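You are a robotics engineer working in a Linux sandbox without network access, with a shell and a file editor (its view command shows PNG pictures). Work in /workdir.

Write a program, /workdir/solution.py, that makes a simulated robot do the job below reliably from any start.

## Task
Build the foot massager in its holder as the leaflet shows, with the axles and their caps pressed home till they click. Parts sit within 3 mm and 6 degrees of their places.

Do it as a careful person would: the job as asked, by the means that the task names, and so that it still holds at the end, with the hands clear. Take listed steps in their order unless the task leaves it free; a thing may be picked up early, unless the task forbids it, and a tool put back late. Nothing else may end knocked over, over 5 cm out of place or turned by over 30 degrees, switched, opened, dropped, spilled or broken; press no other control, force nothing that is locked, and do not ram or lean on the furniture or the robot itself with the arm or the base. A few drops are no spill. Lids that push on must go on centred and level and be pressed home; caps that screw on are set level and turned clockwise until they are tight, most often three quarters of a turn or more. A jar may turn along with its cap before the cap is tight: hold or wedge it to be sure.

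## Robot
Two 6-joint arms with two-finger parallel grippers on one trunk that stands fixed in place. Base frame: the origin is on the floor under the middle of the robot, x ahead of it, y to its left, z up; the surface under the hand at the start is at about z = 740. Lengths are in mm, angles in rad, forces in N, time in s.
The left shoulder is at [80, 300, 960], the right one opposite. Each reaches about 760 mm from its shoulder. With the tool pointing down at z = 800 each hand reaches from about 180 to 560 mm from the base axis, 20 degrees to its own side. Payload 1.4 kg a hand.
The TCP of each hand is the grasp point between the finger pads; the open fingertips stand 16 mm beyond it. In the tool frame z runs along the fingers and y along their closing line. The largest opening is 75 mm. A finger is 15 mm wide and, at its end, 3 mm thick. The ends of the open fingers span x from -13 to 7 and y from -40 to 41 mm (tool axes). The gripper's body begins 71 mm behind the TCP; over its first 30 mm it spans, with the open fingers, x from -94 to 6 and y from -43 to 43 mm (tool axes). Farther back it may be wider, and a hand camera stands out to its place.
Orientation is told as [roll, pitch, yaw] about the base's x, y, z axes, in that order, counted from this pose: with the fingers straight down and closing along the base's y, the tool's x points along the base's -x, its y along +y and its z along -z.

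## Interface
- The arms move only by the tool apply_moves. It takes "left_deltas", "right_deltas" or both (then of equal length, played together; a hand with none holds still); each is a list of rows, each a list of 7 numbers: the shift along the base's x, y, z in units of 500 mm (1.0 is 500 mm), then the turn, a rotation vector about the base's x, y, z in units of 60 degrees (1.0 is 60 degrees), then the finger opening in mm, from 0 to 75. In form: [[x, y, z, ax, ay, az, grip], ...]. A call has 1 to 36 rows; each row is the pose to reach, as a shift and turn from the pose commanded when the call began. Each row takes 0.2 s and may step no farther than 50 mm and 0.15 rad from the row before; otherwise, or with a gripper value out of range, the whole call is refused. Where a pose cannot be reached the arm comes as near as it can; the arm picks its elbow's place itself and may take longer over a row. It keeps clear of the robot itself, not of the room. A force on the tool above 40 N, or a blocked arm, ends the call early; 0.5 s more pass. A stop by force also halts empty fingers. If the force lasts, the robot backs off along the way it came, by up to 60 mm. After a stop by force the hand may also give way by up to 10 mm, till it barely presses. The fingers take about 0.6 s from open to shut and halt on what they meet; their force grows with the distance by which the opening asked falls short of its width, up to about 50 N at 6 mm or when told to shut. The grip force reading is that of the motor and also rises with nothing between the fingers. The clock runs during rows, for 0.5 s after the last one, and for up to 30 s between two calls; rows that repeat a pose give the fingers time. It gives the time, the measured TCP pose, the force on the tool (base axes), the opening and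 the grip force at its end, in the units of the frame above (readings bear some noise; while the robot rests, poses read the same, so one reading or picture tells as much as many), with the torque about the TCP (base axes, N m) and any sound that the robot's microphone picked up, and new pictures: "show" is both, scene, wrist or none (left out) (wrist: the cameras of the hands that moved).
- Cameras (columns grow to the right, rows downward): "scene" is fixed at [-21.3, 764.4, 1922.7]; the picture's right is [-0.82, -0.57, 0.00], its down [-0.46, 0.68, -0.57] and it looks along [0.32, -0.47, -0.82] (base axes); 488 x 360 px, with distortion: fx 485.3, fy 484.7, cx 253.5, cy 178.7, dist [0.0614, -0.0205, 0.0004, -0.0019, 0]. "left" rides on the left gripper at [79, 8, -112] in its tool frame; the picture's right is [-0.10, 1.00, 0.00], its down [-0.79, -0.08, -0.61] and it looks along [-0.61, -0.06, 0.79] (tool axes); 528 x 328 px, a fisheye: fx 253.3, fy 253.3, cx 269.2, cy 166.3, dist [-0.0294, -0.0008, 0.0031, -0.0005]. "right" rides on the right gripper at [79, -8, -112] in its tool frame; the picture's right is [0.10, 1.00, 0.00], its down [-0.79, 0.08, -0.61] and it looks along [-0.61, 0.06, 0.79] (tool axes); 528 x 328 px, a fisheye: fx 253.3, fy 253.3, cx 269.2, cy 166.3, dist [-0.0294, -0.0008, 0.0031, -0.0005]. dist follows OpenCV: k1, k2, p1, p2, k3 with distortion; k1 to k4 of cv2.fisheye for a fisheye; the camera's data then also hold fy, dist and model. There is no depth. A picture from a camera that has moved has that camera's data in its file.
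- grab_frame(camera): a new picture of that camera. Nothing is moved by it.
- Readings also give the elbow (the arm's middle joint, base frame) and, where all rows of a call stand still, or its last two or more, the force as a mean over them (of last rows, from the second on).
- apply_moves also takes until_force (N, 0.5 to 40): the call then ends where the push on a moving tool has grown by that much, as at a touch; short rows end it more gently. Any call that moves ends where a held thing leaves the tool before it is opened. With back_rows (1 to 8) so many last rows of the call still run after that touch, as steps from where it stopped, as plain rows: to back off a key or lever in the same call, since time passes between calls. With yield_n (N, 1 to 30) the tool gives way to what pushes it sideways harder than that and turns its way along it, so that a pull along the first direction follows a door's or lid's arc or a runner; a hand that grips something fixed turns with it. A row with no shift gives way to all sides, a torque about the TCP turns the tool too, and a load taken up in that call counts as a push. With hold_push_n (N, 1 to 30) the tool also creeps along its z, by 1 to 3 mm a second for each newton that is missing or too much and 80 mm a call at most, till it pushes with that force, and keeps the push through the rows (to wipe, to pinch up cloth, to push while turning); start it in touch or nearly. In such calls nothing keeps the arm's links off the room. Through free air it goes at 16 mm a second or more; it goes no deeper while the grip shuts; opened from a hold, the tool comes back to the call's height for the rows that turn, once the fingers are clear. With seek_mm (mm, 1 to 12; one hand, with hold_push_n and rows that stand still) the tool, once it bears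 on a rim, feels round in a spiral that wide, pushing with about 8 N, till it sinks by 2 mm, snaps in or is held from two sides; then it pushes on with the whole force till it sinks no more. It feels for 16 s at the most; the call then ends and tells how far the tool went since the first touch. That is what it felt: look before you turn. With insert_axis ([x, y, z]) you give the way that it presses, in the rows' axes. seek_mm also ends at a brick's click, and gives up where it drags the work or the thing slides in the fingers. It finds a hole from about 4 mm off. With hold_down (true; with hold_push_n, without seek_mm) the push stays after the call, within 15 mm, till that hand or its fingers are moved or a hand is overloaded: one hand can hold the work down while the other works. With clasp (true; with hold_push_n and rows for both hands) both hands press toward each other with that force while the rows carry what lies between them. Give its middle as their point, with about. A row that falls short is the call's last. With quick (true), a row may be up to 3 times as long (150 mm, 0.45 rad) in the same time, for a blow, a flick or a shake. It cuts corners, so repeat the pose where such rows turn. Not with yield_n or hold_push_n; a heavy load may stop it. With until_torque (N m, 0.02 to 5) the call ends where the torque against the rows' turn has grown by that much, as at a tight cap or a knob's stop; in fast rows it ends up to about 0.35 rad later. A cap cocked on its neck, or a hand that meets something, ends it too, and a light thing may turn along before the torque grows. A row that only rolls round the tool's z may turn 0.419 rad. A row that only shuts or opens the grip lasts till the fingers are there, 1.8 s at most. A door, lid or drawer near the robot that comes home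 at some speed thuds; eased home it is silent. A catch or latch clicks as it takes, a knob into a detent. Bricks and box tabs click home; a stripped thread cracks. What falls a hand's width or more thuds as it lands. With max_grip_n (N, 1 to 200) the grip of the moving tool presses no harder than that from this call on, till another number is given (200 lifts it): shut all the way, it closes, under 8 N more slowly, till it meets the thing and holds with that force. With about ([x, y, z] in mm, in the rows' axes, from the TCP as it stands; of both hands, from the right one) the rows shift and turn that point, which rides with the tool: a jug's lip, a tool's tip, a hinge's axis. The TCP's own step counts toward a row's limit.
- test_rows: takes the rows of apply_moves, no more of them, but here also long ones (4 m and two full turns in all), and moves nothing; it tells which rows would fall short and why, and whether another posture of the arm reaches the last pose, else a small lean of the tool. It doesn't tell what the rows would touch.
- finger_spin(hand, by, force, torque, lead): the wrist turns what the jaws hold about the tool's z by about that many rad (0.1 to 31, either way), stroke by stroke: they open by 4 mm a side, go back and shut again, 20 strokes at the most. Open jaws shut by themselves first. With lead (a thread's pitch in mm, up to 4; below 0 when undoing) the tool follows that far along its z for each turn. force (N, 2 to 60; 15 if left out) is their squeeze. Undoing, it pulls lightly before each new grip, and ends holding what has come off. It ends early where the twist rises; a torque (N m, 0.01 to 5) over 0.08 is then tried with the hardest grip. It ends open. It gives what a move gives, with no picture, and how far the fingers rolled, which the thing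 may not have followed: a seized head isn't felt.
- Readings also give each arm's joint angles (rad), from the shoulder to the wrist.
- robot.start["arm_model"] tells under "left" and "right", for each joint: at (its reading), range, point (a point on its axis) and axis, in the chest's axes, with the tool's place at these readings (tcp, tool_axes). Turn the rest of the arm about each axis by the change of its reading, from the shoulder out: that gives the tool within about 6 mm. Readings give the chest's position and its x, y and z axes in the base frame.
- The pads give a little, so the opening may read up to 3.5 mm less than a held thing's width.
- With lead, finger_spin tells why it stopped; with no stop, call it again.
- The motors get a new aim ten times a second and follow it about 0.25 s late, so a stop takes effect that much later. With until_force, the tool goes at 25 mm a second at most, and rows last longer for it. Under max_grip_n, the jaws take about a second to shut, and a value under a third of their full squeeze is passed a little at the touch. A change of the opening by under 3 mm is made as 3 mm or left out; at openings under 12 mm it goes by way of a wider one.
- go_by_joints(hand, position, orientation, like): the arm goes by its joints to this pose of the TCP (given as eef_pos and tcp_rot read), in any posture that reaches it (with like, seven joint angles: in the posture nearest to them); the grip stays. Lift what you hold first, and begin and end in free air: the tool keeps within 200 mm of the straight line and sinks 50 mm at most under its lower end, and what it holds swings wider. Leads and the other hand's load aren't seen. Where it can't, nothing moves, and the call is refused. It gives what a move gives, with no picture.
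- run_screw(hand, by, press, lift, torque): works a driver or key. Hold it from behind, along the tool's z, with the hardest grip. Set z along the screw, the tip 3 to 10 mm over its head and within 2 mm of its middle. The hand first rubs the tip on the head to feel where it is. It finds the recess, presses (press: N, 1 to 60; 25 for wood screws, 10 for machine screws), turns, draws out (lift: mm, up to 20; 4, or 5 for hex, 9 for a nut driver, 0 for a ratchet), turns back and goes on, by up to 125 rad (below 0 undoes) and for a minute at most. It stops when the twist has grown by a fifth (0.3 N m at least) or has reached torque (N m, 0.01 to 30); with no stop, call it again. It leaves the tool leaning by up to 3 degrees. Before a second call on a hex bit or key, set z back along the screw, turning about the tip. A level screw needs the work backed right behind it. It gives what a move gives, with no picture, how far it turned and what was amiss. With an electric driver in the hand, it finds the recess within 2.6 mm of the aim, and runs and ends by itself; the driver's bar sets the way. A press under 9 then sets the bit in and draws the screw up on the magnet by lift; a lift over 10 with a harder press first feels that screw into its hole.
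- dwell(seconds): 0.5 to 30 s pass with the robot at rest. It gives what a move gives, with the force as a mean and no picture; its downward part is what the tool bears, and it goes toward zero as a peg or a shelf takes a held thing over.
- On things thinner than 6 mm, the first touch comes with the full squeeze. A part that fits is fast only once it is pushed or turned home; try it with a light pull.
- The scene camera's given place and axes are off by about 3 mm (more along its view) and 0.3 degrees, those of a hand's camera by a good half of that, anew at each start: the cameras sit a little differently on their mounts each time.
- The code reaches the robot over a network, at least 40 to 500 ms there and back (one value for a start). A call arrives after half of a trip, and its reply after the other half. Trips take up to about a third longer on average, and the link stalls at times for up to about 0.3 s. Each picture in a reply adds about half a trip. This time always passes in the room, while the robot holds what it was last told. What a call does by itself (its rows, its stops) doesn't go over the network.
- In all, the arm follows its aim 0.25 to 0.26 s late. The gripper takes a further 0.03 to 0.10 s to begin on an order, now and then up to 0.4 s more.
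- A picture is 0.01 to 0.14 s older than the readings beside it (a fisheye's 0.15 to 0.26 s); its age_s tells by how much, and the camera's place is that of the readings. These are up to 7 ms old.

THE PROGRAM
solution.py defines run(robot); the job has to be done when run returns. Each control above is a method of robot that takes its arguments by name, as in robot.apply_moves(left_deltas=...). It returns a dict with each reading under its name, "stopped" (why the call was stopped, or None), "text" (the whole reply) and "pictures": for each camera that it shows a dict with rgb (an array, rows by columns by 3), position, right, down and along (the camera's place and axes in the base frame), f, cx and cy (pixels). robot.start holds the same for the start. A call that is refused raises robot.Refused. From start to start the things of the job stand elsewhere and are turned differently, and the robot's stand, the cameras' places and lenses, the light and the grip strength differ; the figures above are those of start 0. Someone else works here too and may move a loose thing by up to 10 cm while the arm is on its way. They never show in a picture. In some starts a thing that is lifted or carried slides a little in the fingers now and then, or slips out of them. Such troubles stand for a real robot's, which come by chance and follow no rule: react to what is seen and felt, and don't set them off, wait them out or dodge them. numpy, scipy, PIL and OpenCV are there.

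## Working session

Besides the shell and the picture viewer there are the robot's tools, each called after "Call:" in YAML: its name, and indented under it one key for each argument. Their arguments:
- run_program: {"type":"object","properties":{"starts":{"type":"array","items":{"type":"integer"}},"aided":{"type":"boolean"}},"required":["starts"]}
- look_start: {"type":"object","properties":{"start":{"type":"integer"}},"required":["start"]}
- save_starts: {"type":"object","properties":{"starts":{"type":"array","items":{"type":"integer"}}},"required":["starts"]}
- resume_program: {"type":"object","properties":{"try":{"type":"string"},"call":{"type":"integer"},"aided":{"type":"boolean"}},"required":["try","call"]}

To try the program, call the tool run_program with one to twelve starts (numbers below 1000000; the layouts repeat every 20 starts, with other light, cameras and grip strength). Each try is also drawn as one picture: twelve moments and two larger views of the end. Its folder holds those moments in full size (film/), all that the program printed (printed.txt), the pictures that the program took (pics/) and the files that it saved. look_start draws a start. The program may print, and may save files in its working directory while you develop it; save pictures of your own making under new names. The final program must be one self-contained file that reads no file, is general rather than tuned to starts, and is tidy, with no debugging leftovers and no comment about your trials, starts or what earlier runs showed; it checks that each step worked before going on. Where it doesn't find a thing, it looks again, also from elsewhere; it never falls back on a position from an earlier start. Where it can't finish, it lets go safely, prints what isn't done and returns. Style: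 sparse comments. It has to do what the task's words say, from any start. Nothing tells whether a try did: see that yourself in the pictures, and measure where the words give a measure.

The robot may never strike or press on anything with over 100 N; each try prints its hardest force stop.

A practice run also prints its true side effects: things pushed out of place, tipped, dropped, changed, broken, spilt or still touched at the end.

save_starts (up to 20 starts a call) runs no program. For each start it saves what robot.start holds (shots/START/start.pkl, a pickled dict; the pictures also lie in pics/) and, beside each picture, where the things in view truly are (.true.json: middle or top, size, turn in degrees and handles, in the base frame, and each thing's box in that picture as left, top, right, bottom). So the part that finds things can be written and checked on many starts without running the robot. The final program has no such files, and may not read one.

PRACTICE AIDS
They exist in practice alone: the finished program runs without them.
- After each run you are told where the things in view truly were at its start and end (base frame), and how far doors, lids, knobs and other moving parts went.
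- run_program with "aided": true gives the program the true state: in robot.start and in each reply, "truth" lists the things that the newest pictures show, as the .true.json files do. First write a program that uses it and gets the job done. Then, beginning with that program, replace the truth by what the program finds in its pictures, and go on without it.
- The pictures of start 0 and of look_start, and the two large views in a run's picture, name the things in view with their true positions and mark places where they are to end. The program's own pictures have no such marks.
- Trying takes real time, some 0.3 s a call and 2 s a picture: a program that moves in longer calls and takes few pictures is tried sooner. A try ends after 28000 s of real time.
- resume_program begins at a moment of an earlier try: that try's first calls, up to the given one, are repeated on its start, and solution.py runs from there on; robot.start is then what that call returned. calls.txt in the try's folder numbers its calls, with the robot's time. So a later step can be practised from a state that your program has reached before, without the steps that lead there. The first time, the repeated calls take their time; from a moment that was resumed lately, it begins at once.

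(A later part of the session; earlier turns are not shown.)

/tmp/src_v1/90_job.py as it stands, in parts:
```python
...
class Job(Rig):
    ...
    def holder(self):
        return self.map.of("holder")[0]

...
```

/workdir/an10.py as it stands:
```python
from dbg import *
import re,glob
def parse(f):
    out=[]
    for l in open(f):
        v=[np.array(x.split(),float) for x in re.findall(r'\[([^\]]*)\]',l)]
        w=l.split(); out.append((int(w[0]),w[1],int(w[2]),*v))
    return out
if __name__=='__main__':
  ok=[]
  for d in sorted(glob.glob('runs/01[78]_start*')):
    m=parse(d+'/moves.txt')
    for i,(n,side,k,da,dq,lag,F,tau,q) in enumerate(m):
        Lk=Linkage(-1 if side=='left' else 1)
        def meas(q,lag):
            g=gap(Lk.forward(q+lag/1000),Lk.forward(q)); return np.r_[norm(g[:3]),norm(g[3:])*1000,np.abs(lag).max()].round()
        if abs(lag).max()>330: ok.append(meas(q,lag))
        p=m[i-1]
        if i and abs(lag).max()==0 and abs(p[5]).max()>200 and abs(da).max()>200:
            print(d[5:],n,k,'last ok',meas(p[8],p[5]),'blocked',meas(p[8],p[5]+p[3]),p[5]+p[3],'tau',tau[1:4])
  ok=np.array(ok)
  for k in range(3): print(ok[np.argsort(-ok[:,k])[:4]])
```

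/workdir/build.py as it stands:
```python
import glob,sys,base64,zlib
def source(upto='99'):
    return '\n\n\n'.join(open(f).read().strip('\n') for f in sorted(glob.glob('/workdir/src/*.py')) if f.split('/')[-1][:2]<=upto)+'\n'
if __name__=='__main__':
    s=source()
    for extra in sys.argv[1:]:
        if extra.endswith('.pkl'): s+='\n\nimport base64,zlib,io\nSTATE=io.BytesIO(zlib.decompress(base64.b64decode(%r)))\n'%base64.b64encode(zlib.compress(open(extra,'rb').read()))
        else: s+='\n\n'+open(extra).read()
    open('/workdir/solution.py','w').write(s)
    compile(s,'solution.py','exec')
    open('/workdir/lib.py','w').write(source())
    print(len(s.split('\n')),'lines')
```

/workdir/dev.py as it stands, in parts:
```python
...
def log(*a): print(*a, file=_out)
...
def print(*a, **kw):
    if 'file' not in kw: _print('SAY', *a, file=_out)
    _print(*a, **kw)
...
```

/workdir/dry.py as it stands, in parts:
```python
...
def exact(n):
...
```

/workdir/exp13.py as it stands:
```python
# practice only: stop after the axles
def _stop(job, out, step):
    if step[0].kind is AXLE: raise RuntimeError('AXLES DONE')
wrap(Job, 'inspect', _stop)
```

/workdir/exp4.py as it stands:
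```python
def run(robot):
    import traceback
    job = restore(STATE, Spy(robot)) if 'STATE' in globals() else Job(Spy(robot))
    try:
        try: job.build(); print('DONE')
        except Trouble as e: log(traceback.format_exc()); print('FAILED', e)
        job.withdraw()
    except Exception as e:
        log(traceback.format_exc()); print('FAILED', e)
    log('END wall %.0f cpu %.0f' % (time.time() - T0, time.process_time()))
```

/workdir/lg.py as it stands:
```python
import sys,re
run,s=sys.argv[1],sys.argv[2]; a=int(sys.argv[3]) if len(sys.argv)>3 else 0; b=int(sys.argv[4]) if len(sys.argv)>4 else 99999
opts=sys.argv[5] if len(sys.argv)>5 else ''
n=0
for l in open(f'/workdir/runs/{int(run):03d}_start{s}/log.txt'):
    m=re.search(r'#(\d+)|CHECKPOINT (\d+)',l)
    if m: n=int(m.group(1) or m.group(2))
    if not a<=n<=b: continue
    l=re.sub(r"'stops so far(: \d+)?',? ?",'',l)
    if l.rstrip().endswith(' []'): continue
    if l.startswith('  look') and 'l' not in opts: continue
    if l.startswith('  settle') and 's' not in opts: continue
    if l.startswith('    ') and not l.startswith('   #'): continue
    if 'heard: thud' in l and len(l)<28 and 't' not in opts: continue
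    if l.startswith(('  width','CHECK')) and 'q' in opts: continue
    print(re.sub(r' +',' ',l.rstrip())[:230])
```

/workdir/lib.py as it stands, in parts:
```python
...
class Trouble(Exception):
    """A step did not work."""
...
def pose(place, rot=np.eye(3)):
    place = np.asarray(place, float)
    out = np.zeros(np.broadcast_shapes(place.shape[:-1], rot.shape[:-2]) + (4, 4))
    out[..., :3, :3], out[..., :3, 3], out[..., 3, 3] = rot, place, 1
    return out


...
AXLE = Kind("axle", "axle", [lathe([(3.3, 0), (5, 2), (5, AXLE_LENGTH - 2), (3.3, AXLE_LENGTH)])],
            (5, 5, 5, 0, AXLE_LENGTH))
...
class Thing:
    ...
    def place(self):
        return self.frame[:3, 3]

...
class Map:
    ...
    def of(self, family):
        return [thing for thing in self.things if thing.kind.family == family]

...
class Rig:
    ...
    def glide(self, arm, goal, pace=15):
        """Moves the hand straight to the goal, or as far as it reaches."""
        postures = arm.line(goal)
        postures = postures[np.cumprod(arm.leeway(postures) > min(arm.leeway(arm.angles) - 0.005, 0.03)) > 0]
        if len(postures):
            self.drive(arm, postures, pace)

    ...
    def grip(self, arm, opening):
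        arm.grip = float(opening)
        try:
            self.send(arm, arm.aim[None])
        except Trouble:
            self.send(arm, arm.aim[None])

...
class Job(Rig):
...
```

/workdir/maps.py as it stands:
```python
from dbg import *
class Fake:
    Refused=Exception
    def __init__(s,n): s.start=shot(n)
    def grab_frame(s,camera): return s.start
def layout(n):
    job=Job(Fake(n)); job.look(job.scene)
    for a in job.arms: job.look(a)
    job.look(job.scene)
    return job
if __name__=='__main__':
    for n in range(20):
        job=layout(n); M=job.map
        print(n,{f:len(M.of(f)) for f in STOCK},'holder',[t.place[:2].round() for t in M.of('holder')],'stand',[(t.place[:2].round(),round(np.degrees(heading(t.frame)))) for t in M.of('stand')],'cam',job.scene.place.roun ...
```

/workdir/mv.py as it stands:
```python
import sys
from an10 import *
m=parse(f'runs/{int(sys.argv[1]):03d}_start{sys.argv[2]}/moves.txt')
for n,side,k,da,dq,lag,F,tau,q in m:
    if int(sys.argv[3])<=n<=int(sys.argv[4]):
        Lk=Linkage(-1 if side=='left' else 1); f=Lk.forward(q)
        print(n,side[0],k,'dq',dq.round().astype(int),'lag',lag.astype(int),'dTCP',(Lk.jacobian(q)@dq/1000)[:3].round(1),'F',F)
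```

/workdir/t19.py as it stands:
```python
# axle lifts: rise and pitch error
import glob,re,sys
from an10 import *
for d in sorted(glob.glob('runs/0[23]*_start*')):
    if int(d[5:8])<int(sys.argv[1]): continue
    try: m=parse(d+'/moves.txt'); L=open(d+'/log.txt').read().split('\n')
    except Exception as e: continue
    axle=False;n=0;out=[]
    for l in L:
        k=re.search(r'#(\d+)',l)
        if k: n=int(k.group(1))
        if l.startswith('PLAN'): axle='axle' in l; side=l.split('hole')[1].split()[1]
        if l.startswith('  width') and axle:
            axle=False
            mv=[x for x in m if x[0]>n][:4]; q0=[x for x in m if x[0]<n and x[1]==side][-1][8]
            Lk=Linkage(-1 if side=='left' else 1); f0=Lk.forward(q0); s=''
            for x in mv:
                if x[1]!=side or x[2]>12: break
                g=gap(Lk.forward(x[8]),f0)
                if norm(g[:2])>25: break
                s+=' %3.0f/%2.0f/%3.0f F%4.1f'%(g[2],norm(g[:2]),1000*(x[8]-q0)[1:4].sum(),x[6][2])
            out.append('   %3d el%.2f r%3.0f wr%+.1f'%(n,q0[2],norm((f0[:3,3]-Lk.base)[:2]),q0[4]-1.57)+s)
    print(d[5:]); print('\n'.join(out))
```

```bash
cd /workdir && python3 lg.py 35 41 0 999 s | grep -v registered | cut -c1-150 | head -14; python3 mv.py 35 41 148 160; python3 t19.py 35
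```

```text
CHECKPOINT 130 clock 282.7 wall 97 cpu 0
 MAP #131 -rib[ 569. -257.] -axl[ 560. -262.] -axl[ 531. -224.]
 MAP #137 +axl[ 498. -206.] +axl[ 526. -245.]
PLAN #137 the axle at -14 mm over hole 1 left [ 526. -245. 748.] [ 0.55 -0.73 -0.4 ]
 settle #145 1 1 calls [ 1.7 -3. 4.1 -0.5 -0.7 0.4] -> [-0.3 -1. 2. 0.7 0. 0.2]
 width 9.0 in hand [90.95 0.08 44.45] [-0.93 0. -0.37] 0.49
 settle #156 9 9 calls [ 0. -0. -0.4 -4.4 -2. 0. ] -> [ 0.2 1. -0.6 -0.9 -0.2 -0. ]
 settle #174 7 7 calls [ 3.6 -1.3 1.1 -0.5 -0.4 -0. ] -> [-0.6 -0.4 -0.6 -0.2 0.3 -0.4]
 settle #178 2 2 calls [-1.7 -0.6 -0.4 -0.2 0.5 -0. ] -> [ 0.4 -0.1 0.3 -0.3 0. 0.2]
 dipped #182 [ 0.9 0.3 -3.5] [0.9 0.3] F [-2.6 2. 5.9]
 pressed #187 False [42] [-0.6 0.5 -9.4] [-0.6 0.5] 0.2 F [-0.2 -1.9 1. ]
 #189 ['heard: snap']
 pressed #190 True [42] [ -0. -0.2 -13.1] [-0. -0.2] 0.3 F [ 1.7 -6.2 2.8]
 seated [-0.2 -0.8 0.4]1.0 [ 1.2 5.3 -0.7]0.9 [ 0.9 1.3 -0.2]0.7
148 l 5 dq [ -1 -13  41 -39   2   0] lag [  1   6 -21  21  -3   1] dTCP [ 0.1  1.7 -0.8] F [-2.8  2.9 -0.3]
149 l 5 dq [  1  -8  24 -26   0   1] lag [-2  0 -4  8 -1  0] dTCP [-1.2 -0.3 -0. ] F [-0.9  2.7 -0.1]
150 l 5 dq [  0  -3  10 -12   0   0] lag [-1 -4 10 -7 -2  2] dTCP [0.  0.1 0.1] F [ 1.6 -1.2  0.3]
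151 l 5 dq [  0 -11  32 -32   0   0] lag [ -1   4 -12  13  -2   2] dTCP [-0.9  0.8 -0.1] F [0.1 0.1 0.1]
152 l 5 dq [  0  -9  26 -26   0   1] lag [-1  1 -6  7 -3  1] dTCP [-0.5  0.9 -0.1] F [-1.7  2.3  1. ]
153 l 5 dq [ -1  -3  10 -10  -1   4] lag [ 0 -4 10 -8 -2 -1] dTCP [0.3 0.7 0.1] F [ 1.  -1.8 -0.2]
154 l 5 dq [ -2  -4  14 -16  -3   1] lag [ 0 -3  6 -3 -1  1] dTCP [ 0.2  0.9 -0. ] F [ 1.3 -0.6  0.4]
155 l 5 dq [  0  -6  16 -14   2   6] lag [ 0 -1  4 -4  1 -2] dTCP [-0.5  0.6  0.5] F [ 2.2 -3.2 -1. ]
156 l 5 dq [ -2 -10  23 -19  -8   0] lag [ 0  3 -3  0  0  0] dTCP [-0.8  1.2  0.5] F [ 2.6 -2.3  1.2]
157 l 9 dq [ -4 -73 -56 150  -2   0] lag [ -7 -43 -19  17   0   0] dTCP [-1.2  5.3 44. ] F [-1.   0.5 -3.2]
158 l 2 dq [  2   0   0 -14   0   0] lag [  1 -43   3 -34   1   0] dTCP [-0.1 -2.4  3.4] F [ 4.8 -5.5 -1.7]
159 l 27 dq [  87 -356  389 1389 1248 1822] lag [ 6 31 -4 34 26 25] dTCP [-34.8 206.  261.9] F [0.6 3.2 0.9]
160 r 15 dq [ 613 1072 -868 -160 -607 -614] lag [ -2  25 -20 -20 -19 -19] dTCP [  36.4  396.7 -260.3] F [-10.   -1.1  -1.3]
035_start41
   147 el0.79 r721 wr-0.0   4/ 7/-20 F-0.3  -1/ 2/-20 F-0.1   4/ 1/-30 F 0.3   6/ 1/-50 F 0.1
```

```bash
cd /workdir && cat exp10.py; ls runs/031_start45/state00*; nproc; (for n in $(seq 0 19); do echo $n; done | timeout 560 xargs -P 4 -n 1 python3 dry.py 2>&1 | sort -n | cut -c1-220)
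```

```text
# practice only: lets a carried part fall, to exercise the recovery
CAP_CALLS, CAP_WALL = 1500, 5600
_fit = Job.fit
def fit(job, arm, seat, goal):
    if not hasattr(job, 'drops'):
        rng = np.random.default_rng(int(abs(job.robot.start['left_eef_pos'][0] * 10 + job.robot.start['right_eef_pos'][1] * 1000)))
        index = lambda *families: [k for k, s in enumerate(job.seats) if s.kind.family in families]
        job.drops = {int(rng.choice(index('roller'))): rng.choice([0.03, 0.3]), int(rng.choice(index(rng.choice(['axle', 'cap', 'cap', 'board'])))): rng.choice([0.03, 0.3])}
        log('DROPS', job.drops)
    share = job.drops.pop(job.seats.index(seat), None)
    if share is not None:
        postures = arm.posture(shifted(goal, (seat.entry + seat.hover) * UP)[None])
        job.make_way(arm, postures)
        way = job.route(arm, postures[0])
        job.drive(arm, way[:max(1, int(len(way) * share))])
        log('DROP #%d' % job.robot.n, seat, arm.load.place.round())
        job.grip(arm, arm.width + 10); job.grip(arm, 0)
        raise Trouble('let fall on purpose')
    return _fit(job, arm, seat, goal)
Job.fit = fit
runs/031_start45/state0023.pkl
runs/031_start45/state0058.pkl
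2
0  S[502. 104.]l[380. -75.] l l l | l l l | l l r | r | l l r | l l l | l | l1 l1 r1 | 30s
1  l l r1(36) | l l l | l l r | l | l l l | l r l | l | l1 r1 l1 | 19s
2  S[308.   0.]l[455. 405.] l l r | r l l | r r r | l | l l l | r l r | r<-2> | l1 r1 ? | 27s
3  r r r | l r r | l r r | l<3>l | r r r | l r l | l | r1 r1 r1 | 24s
4  S[ 507. -138.]r[365. 120.] r r r | r l r | l l r | r | r l l | l r r | r | r1 l1 r1 | 25s
5  l l l | l l l | l r l | r | l l r | l l r | l | l1 l3 ? | 21s
6  r r r | r r r | r r r | r>l | r r r | r r r | r>l | r1 r1 r1 | 20s
7  r4(24) r3(28) r3(30) | l l r | l l r | l>r | l l r | l r r | l>r | l1 l1 r1 | 24s
8  l l r | l l r | l l l | l1 | l l l | l l r | l | l1 l1 r1 | 19s
9  S[505. -13.]r[ 530. -375.] l r l | l l l | l l r | r | l l l | l rl r | ll | r1 r1 l1 | 39s
10  S[ 581. -113.]r[ 365. -225.] r r r | r r r | r r r | r>l | r r r | l r r | r1 | r1 r1 r1 | 27s
11  S[613. 141.]l[560. 360.] l l l | l l l | l l l | l1 | l l r | l r r | l1 | l1 l1 l1 | 26s
12  r1(36) r1(36) r | r r r | r r r | r>l | r l r | l l l | r>l | r1 r1 r1 | 20s
13  r r r | r r r | r r r | r1 | r r r | l l r | r | r1 r1 r1 | 17s
14  l l r | r l l | r l l | r | l l r | r l l | l | l1 r1 r1 | 22s
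15  l l r | l l l | l l r | l | l l r | r rl l | l1 | r1 l1 l1 | 31s
16  l r r | l r l | l l l | l | r l r | l r l | l | l1 r1 l1 | 20s
17  l l r1(36) | l l l | l l r | r | l l r | l r r | r | l1 l1 r1 | 17s
18  r r r | r l r | r l r | l | r r r | l r r | ll | r1 r1 r3 | 25s
19  S[ 643. -144.]r[ 515. -390.] r r r | r r r | r r r | r1 | l r r | l r r | r | r1 r1 r1 | 25s
```

```bash
cd /workdir && sed -n 31,90p dry.py; grep -h "PLAN.*cap" runs/031_start42/log.txt runs/031_start45/log.txt; python3 -c "
from dry import *
for n in (2,5,0,18):
    j=exact(n); print(n,j.holder.place.round(),[t.place.round() for t in j.map.of('cap')])
" 2>&1 | tail -4
```

```text
    for t in sorted(job.map.things,key=lambda t:-t.kind.block[0]):
        cv2.fillPoly(im,[cv2.convexHull(P(t.hulls()[0]))],col[t.kind])
    cv2.putText(im,title,(5,25),0,.8,(0,0,0),2)
    return im
def move(job,parts,seat,now):
    arm,part,goal=job.plan.fetch(parts,seat,now)
    hold=inverse(goal)@part.frame; text=''
    room=job.clearance(arm,arm.posture(goal[None]),OPENING[part.kind.family],skip=[part],alone=True)[0]
    part.parent,part.local,arm.load=arm,hold,part
    try:
        action,end=job.plan.deliver(arm,seat,now)
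        text+=arm.side[0]+('<%d>'%room if room<4 else '')
        if action=='pass':
            give,take=job.plan.meeting(arm,seat)
            hold=inverse(take)@give@hold; arm.load=None; arm=job.other(arm)
            part.parent,part.local,arm.load=arm,hold,part
            action,end=job.plan.deliver(arm,seat); text+='>'+arm.side[0]
    except Trouble:
        job.map.remove(part); raise
    finally: arm.load=None
    if action=='fit':
        c=job.plan.at_seat(arm,seat,inverse(hold)[None])[0][0]
        if c>1.5: text+='%d'%c
        if seat.kind in PUSH:
            m=arm.might(arm.posture(end[None]))[0]
            if m<PUSH[seat.kind]-4: text+='(%d)'%m
        part.parent,part.local=job.holder,seat.local; seat.part=part
    else: part.parent,part.local=None,end@hold
    return text
def dry(n,shift=(0,0)):
    t0=time.process_time()
    job=exact(n); M=job.map
    for t in M.things:
        if not t.parent: t.local=shifted(t.local,np.r_[shift,0])
    if min(t.hulls()[0][:,0].min() for t in M.things)<135 or not(365<job.holder.place[0]<545 and -260<job.holder.place[1]<170): return
    out=[]
    for k in range(6):
        part=next(filter(job.plan.stranded,job.loose()),None)
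        if not part: break
        at=part.place[:2].round()
        try: out.append('S%s'%at+move(job,[part],job.seat_for(part),False)+str(part.place[:2].round()))
        except Trouble as e: out.append('S!%s'%at)
    for step in job.steps:
        for seat in step[::-1]:
            text=''
            for k in range(4):
                try:
                    parts=job.loose(seat.kind)
                    if not parts: text+='?'; break
                    if len(parts)==1:
                        o=job.plan.obstacle(parts[0],job.loose())
                        if o: text+='O'+move(job,[o],job.seat_for(o),False)+'.'
                    text+=move(job,parts,seat,True)
                    if seat.part: break
                except Trouble as e:
                    text+='!'+str(e)[:12]+str([p.place[:2].round().tolist() for p in parts]); break
            out.append(text)
        out.append('|')
    print(n,shift if any(shift) else '',' '.join(out),'%.0fs'%(time.process_time()-t0),flush=True)
if __name__=='__main__':
PLAN #24 the cap at 201 mm over hole 3 left [308.  -1. 740.] [ 0.  0. -1.]
PLAN #592 the cap at 201 mm over hole 3 left [422. 374. 740.] [ 0.35  0.62 -0.71]
PLAN #625 the cap at 201 mm over hole 2 right [ 384. -275.  740.] [ 0.46 -0.53 -0.71]
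PLAN #656 the cap at 201 mm over hole 1 left [170. -33. 740.] [-0.34 -0.03 -0.94]
PLAN #594 the cap at 201 mm over hole 3 left [ 368. -284.  740.] [ 0.28 -0.65 -0.71]
PLAN #652 the cap at 201 mm over hole 2 left [201. -88. 740.] [-0.7  -0.32 -0.64]
PLAN #687 the cap at 201 mm over hole 1 left [182. 339. 740.] [-0.34 -0.01 -0.94]
2 [379.  53. 740.] [array([308.,   0., 740.]), array([ 386., -272.,  740.])]
5 [377. 154. 740.] [array([199., -84., 740.]), array([ 367., -280.,  740.])]
0 [438.  98. 740.] [array([ 425., -351.,  740.]), array([336.,  49., 740.]), array([274.,  44., 740.])]
18 [ 434. -101.  740.] [array([ 373., -242.,  740.]), array([ 614., -465.,  740.]), array([ 213., -414.,  740.])]
```

```bash
cd /workdir && cat > exp14.py <<'EOF'
# practice only: an axle that sticks, then one that falls back into the stand
_lift = Job.lift
COUNT = [0]
def lift(job, arm, height):
    if arm.load and arm.load.kind is AXLE and height == 52:
        COUNT[0] += 1
        if COUNT[0] == 1: return _lift(job, arm, 12)
        if COUNT[0] == 3:
            _lift(job, arm, 20); job.grip(arm, 30)
            job.glide(arm, arm.frame @ pose([0, 0, -30])); job.grip(arm, 0); log('DROPPED BACK #%d' % job.robot.n)
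            raise Trouble('let fall on purpose')
    return _lift(job, arm, height)
Job.lift = lift
EOF
python3 build.py dev.py runs/031_start45/state0023.pkl exp13.py exp14.py exp4.py
```

```text
2371 lines
```

Call:
resume_program:
  try: "031_start45"
  call: 23

```text
start 45: the program ran to its end; ended at 386 s after 184 calls; force stops 0; side effects: none; picture: runs/036_start45/film.png
truly, at the start (base frame, mm): ribbed roller middle [505.0, 246.0, 761.0], turned -95.0 degrees; knobbed roller middle [225.0, 209.0, 761.0], turned 155.0 degrees; ribbed roller middle [425.0, 374.0, 761.0], turned 173.0 degrees; knobbed roller middle [299.0, -186.0, 761.0], turned -77.0 degrees; ribbed roller middle [315.0, 562.0, 761.0], turned 1.0 degrees; knobbed roller middle [354.0, 338.0, 761.0], turned -60.0 degrees; middle rail middle [249.0, 77.0, 747.0], turned 84.0 degrees; knobbed roller middle [369.0, -118.0, 761.0], turned -25.0 degrees; ribbed roller middle [508.0, 123.0, 761.0], turned -29.0 degrees; knobbed roller middle [595.0, -212.0, 761.0], turned -95.0 degrees; ribbed roller middle [533.0, 14.0, 761.0], turned -166.0 degrees; knobbed roller middle [500.0, 532.0, 761.0], turned -125.0 degrees; ribbed roller middle [407.0, 453.0, 761.0], turned -113.0 degrees; end board middle [214.0, 465.0, 749.0], turned 146.0 degrees; wooden axle middle [497.0, -74.0, 860.0], turned -86.0 degrees; wooden axle middle [501.0, -122.0, 860.0], turned -86.0 degrees
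truly, at the end (base frame, mm): ribbed roller middle [505.0, 246.0, 761.0], turned -95.0 degrees; knobbed roller middle [225.0, 209.0, 761.0], turned 155.0 degrees; ribbed roller middle [425.0, 374.0, 761.0], turned 173.0 degrees; knobbed roller middle [299.0, -186.0, 761.0], turned -77.0 degrees; ribbed roller middle [315.0, 562.0, 761.0], turned 1.0 degrees; knobbed roller middle [354.0, 338.0, 761.0], turned -60.0 degrees; middle rail middle [249.0, 77.0, 747.0], turned 84.0 degrees; knobbed roller middle [369.0, -118.0, 761.0], turned -25.0 degrees; ribbed roller middle [508.0, 123.0, 761.0], turned -29.0 degrees; knobbed roller middle [595.0, -212.0, 761.0], turned -95.0 degrees; ribbed roller middle [533.0, 14.0, 761.0], turned -166.0 degrees; knobbed roller middle [500.0, 532.0, 761.0], turned -125.0 degrees; ribbed roller middle [407.0, 453.0, 761.0], turned -113.0 degrees; end board middle [214.0, 465.0, 749.0], turned 146.0 degrees; wooden axle middle [380.0, 196.0, 862.0], turned -103.0 degrees; wooden axle middle [379.0, 152.0, 862.0], turned -5.0 degrees
Trying again: the axle sticks in the stand.
Trying again: the axle has slipped out.
Trying again: the axle is not between the fingers.
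Trying again: the axle is not between the fingers.
FAILED AXLES DONE
```

```bash
cd /workdir && python3 lg.py 36 45 0 999 l | grep -v registered | head -150
```

```text
CHECKPOINT 23 clock 47.5 wall 23 cpu 0
 look #24 scene moved [0. 0.1 0.4] 0.02deg sup 99999999999999999899540 0.4s
PLAN #24 the axle at -14 mm over hole 3 left [499. -74. 748.] [ 0.24 -0.83 -0.5 ]
 look #26 left moved [ 5.8 0.2 -0.5] 0.58deg sup 9949843800 0.3s
 look #28 left moved [ 1. -0.6 0.6] 0.20deg sup 9909754800 0.3s
 look #33 left moved [-0.7 -0.4 -1. ] 0.15deg sup 990274390 load [86.8 1.1 54.5] [-49.6 -0.3 -28.1] 0.27 0.2s
 width 8.8 in hand [86.79 1.1 54.48] [-0.87 -0.01 -0.49] 0.27
SAY Trying again: the axle sticks in the stand.
CHECKPOINT 39 clock 76.4 wall 46 cpu 3
 look #40 scene moved [0.1 0.1 0.3] 0.02deg sup 99999990999900469857510 0.3s
PLAN #40 the axle at -14 mm over hole 3 left [496. -74. 747.] [ 0.41 -0.77 -0.49]
 look #42 left moved [ 0.2 -0.6 -1.2] 0.53deg sup 999975579 0.3s
 look #44 left moved [ 1.6 -0.4 0.9] 0.34deg sup 969884487 0.3s
 look #48 left moved [1.3 0.7 0.3] 0.28deg sup 895283387 load [63. 0.9 42.5] [-49.5 -0.1 -28.2] 0.22 0.3s
 width 8.7 in hand [63.04 0.87 42.55] [-0.87 -0. -0.5 ] 0.22
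 look #55 left moved [ 0.3 -1.2 1.1] 0.36deg sup 9999990999999894 load [61.1 0.7 42.1] [-49.3 -0.1 -28.7] 0.95 0.6s
 look #55 right moved [ 6.6 -0.4 -3.2] 0.59deg sup 999999008990089999894 0.7s
 look #59 left moved [ 1.1 0.1 -0.1] 0.23deg sup 9999995889999993 load [61.1 0.7 41.9] [-49.2 -0.1 -28.7] 1.00 0.7s
 look #59 right moved [-0.1 -0.3 -0.1] 0.01deg sup 999999005880089999993 0.8s
 look #65 left moved [-0.6 -1.2 0.2] 0.15deg sup 9999996989999993 load [61.1 0.7 41.8] [-49.2 -0.1 -28.8] 1.00 0.7s
 look #65 right moved [-0.1 -0.1 -0. ] 0.01deg sup 999999007980089999993 0.7s
 dipped #67 [-0.9 0.9 -1.7] [-0.9 0.9] F [-3.9 0.9 5.5]
 pressed #72 False [42] [ 0.9 1. -7.6] [0.9 1. ] 0.6 F [ 1. 0.6 -0.8]
 #76 ['heard: snap']
 pressed #77 True [42] [ 1.6 1.1 -13.3] [1.6 1.1] 1.1 F [ 0.3 -1.5 -1.2]
CHECKPOINT 79 clock 138.8 wall 116 cpu 8
 look #80 scene moved [0. 0.1 0.3] 0.02deg sup 98999990799809097899040 0.4s
PLAN #80 the axle at -14 mm over hole 2 left [ 498. -120. 748.] [ 0.28 -0.87 -0.4 ]
 look #83 left moved [ 0.6 0.7 -0.1] 0.12deg sup 99963387 0.3s
 look #85 left moved [-0.2 0.8 -1.3] 0.19deg sup 99973283 0.3s
 look #89 left moved [-0. -0.7 0.6] 0.12deg sup 99275180 load [67.4 1.2 34.1] [-52.2 -0.5 -22.9] 0.24 0.3s
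 width 8.8 in hand [67.45 1.19 34.06] [-0.92 -0.01 -0.4 ] 0.24
DROPPED BACK #94
SAY Trying again: the axle has slipped out.
CHECKPOINT 101 clock 186.0 wall 147 cpu 11
REDO #101 the axle at -14 mm over hole 2 [ 0. -0. 0.]
TAKEOVER left [ 0. -0.91 -0.41]
 look #104 left moved [0.9 1.6 0.3] 0.12deg sup 0095098060591 0.2s
 look #106 left moved [-1. 0.4 -0.9] 0.24deg sup 029509707089 0.3s
SAY Trying again: the axle is not between the fingers.
CHECKPOINT 113 clock 212.0 wall 164 cpu 13
REDO #113 the axle at -14 mm over hole 2 [-0.6 -0.1 -0. ]
TAKEOVER left [ 0. -0.86 -0.5 ]
 look #115 left moved [-0.2 0.6 0.5] 0.18deg sup 0995097060991 0.4s
 look #117 left moved [ 0.3 0.2 -0.1] 0.12deg sup 0995098006099 0.3s
SAY Trying again: the axle is not between the fingers.
CHECKPOINT 123 clock 228.8 wall 175 cpu 15
 look #124 scene moved [ 0.1 -0. 0.2] 0.01deg sup 9999990999099990890550 0.3s
 look #127 scene moved [0.1 0. 0.2] 0.01deg sup 9999999999999999899540 0.4s
 MAP #127 +axl[ 497. -119.]
PLAN #127 the axle at -14 mm over hole 2 left [ 497. -119. 748.] [ 0.74 -0.54 -0.41]
 look #129 left moved [-0.5 -0.3 -0.7] 0.41deg sup 9956008709 0.3s
 look #131 left moved [ 1.2 -0.2 2.3] 0.62deg sup 994700509 0.3s
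 look #137 left moved [-0.4 -1.4 -1. ] 0.23deg sup 99551402 load [66.3 1.1 35.5] [-52. -0.3 -23.3] 0.21 0.2s
 width 8.7 in hand [66.33 1.06 35.48] [-0.91 -0.01 -0.41] 0.21
 look #148 left moved [0.8 1.1 1.9] 0.76deg sup 7909977999999389 load [65.6 0.8 34.8] [-52.3 -0.1 -22.8] 1.00 0.7s
 look #148 right moved [ 3.2 -2.4 -1.6] 0.15deg sup 749099778999999389 0.7s
 look #152 left moved [-0.1 -0.7 0.4] 0.24deg sup 99099849989999309 load [65.9 0.8 34.8] [-52.1 -0. -23. ] 1.00 0.7s
 look #152 right moved [-0.2 0.3 -0. ] 0.03deg sup 959099849989999309 0.7s
 dipped #155 [ 1.2 0.9 -2.2] [1.2 0.9] F [-1.4 1.8 5.2]
 pressed #160 False [34] [-0.6 1. -8.2] [-0.6 1. ] 1.1 F [-0.2 -1.2 0.3]
 #164 ['heard: snap']
 pressed #165 True [42] [ -0.4 1.1 -13.4] [-0.4 1.1] 1.7 F [ 1. -3.2 0.5]
CHECKPOINT 167 clock 314.6 wall 257 cpu 21
 look #168 scene moved [ 0.3 -0.1 -0. ] 0.03deg sup 99909090785609908995409 0.3s
PLAN #168 the axle at -14 mm over hole 1 left [ 499. -165. 748.] [ 0.58 -0.64 -0.5 ]
 look #170 left moved [ 0.9 1.3 -0.7] 0.14deg sup 9978090 0.3s
 look #172 left moved [ 1.1 1.2 -0.5] 0.13deg sup 9874080 0.2s
 look #176 left moved [ 0.5 -0.2 0.3] 0.10deg sup 9260080 load [63.2 0.5 42. ] [-49.5 0.1 -28.2] 0.23 0.2s
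 width 8.8 in hand [63.23 0.52 41.96] [-0.87 0. -0.5 ] 0.23
 look #186 left moved [-0.1 0.2 0.1] 0.18deg sup 99999867989999369 load [63.9 0.7 40.2] [-50.3 0.1 -26.7] 1.00 0.7s
 look #186 right moved [ 0.7 -0.3 -0.6] 0.23deg sup 949999867989999369 0.8s
 look #190 left moved [-0. 0. 0.4] 0.06deg sup 949599777969999379 load [63.9 0.7 40. ] [-50.5 0. -26.5] 0.58 0.7s
 look #190 right moved [ 0.1 -0.1 0.1] 0.05deg sup 949599777969999379 0.7s
 dipped #192 [ 1. 1. -2.] [1. 1.] F [-1.2 0.8 4.8]
 pressed #197 False [42] [-0.2 0.7 -8.4] [-0.2 0.7] 1.2 F [ 0.5 -2.5 1. ]
 #200 ['heard: snap']
 pressed #201 True [42] [ -0.4 1. -13.7] [-0.4 1. ] 1.3 F [ 0. -2.9 0.3]
 look #207 left moved [-0.4 -0.4 -0.3] 0.35deg sup 9099900990990599049 0.4s
 seated [ 2.9 -2.6 1. ]1.0 [4. 0.3 0.2]0.9 [-0.3 0. -0.1]0.9
Traceback (most recent call last):
 File "solution.py", line 2365, in run
 File "solution.py", line 2159, in build
 File "solution.py", line 2092, in attempt
 File "solution.py", line 2293, in outer
 File "solution.py", line 2342, in _stop
RuntimeError: AXLES DONE

SAY FAILED AXLES DONE
END wall 333 cpu 27
```

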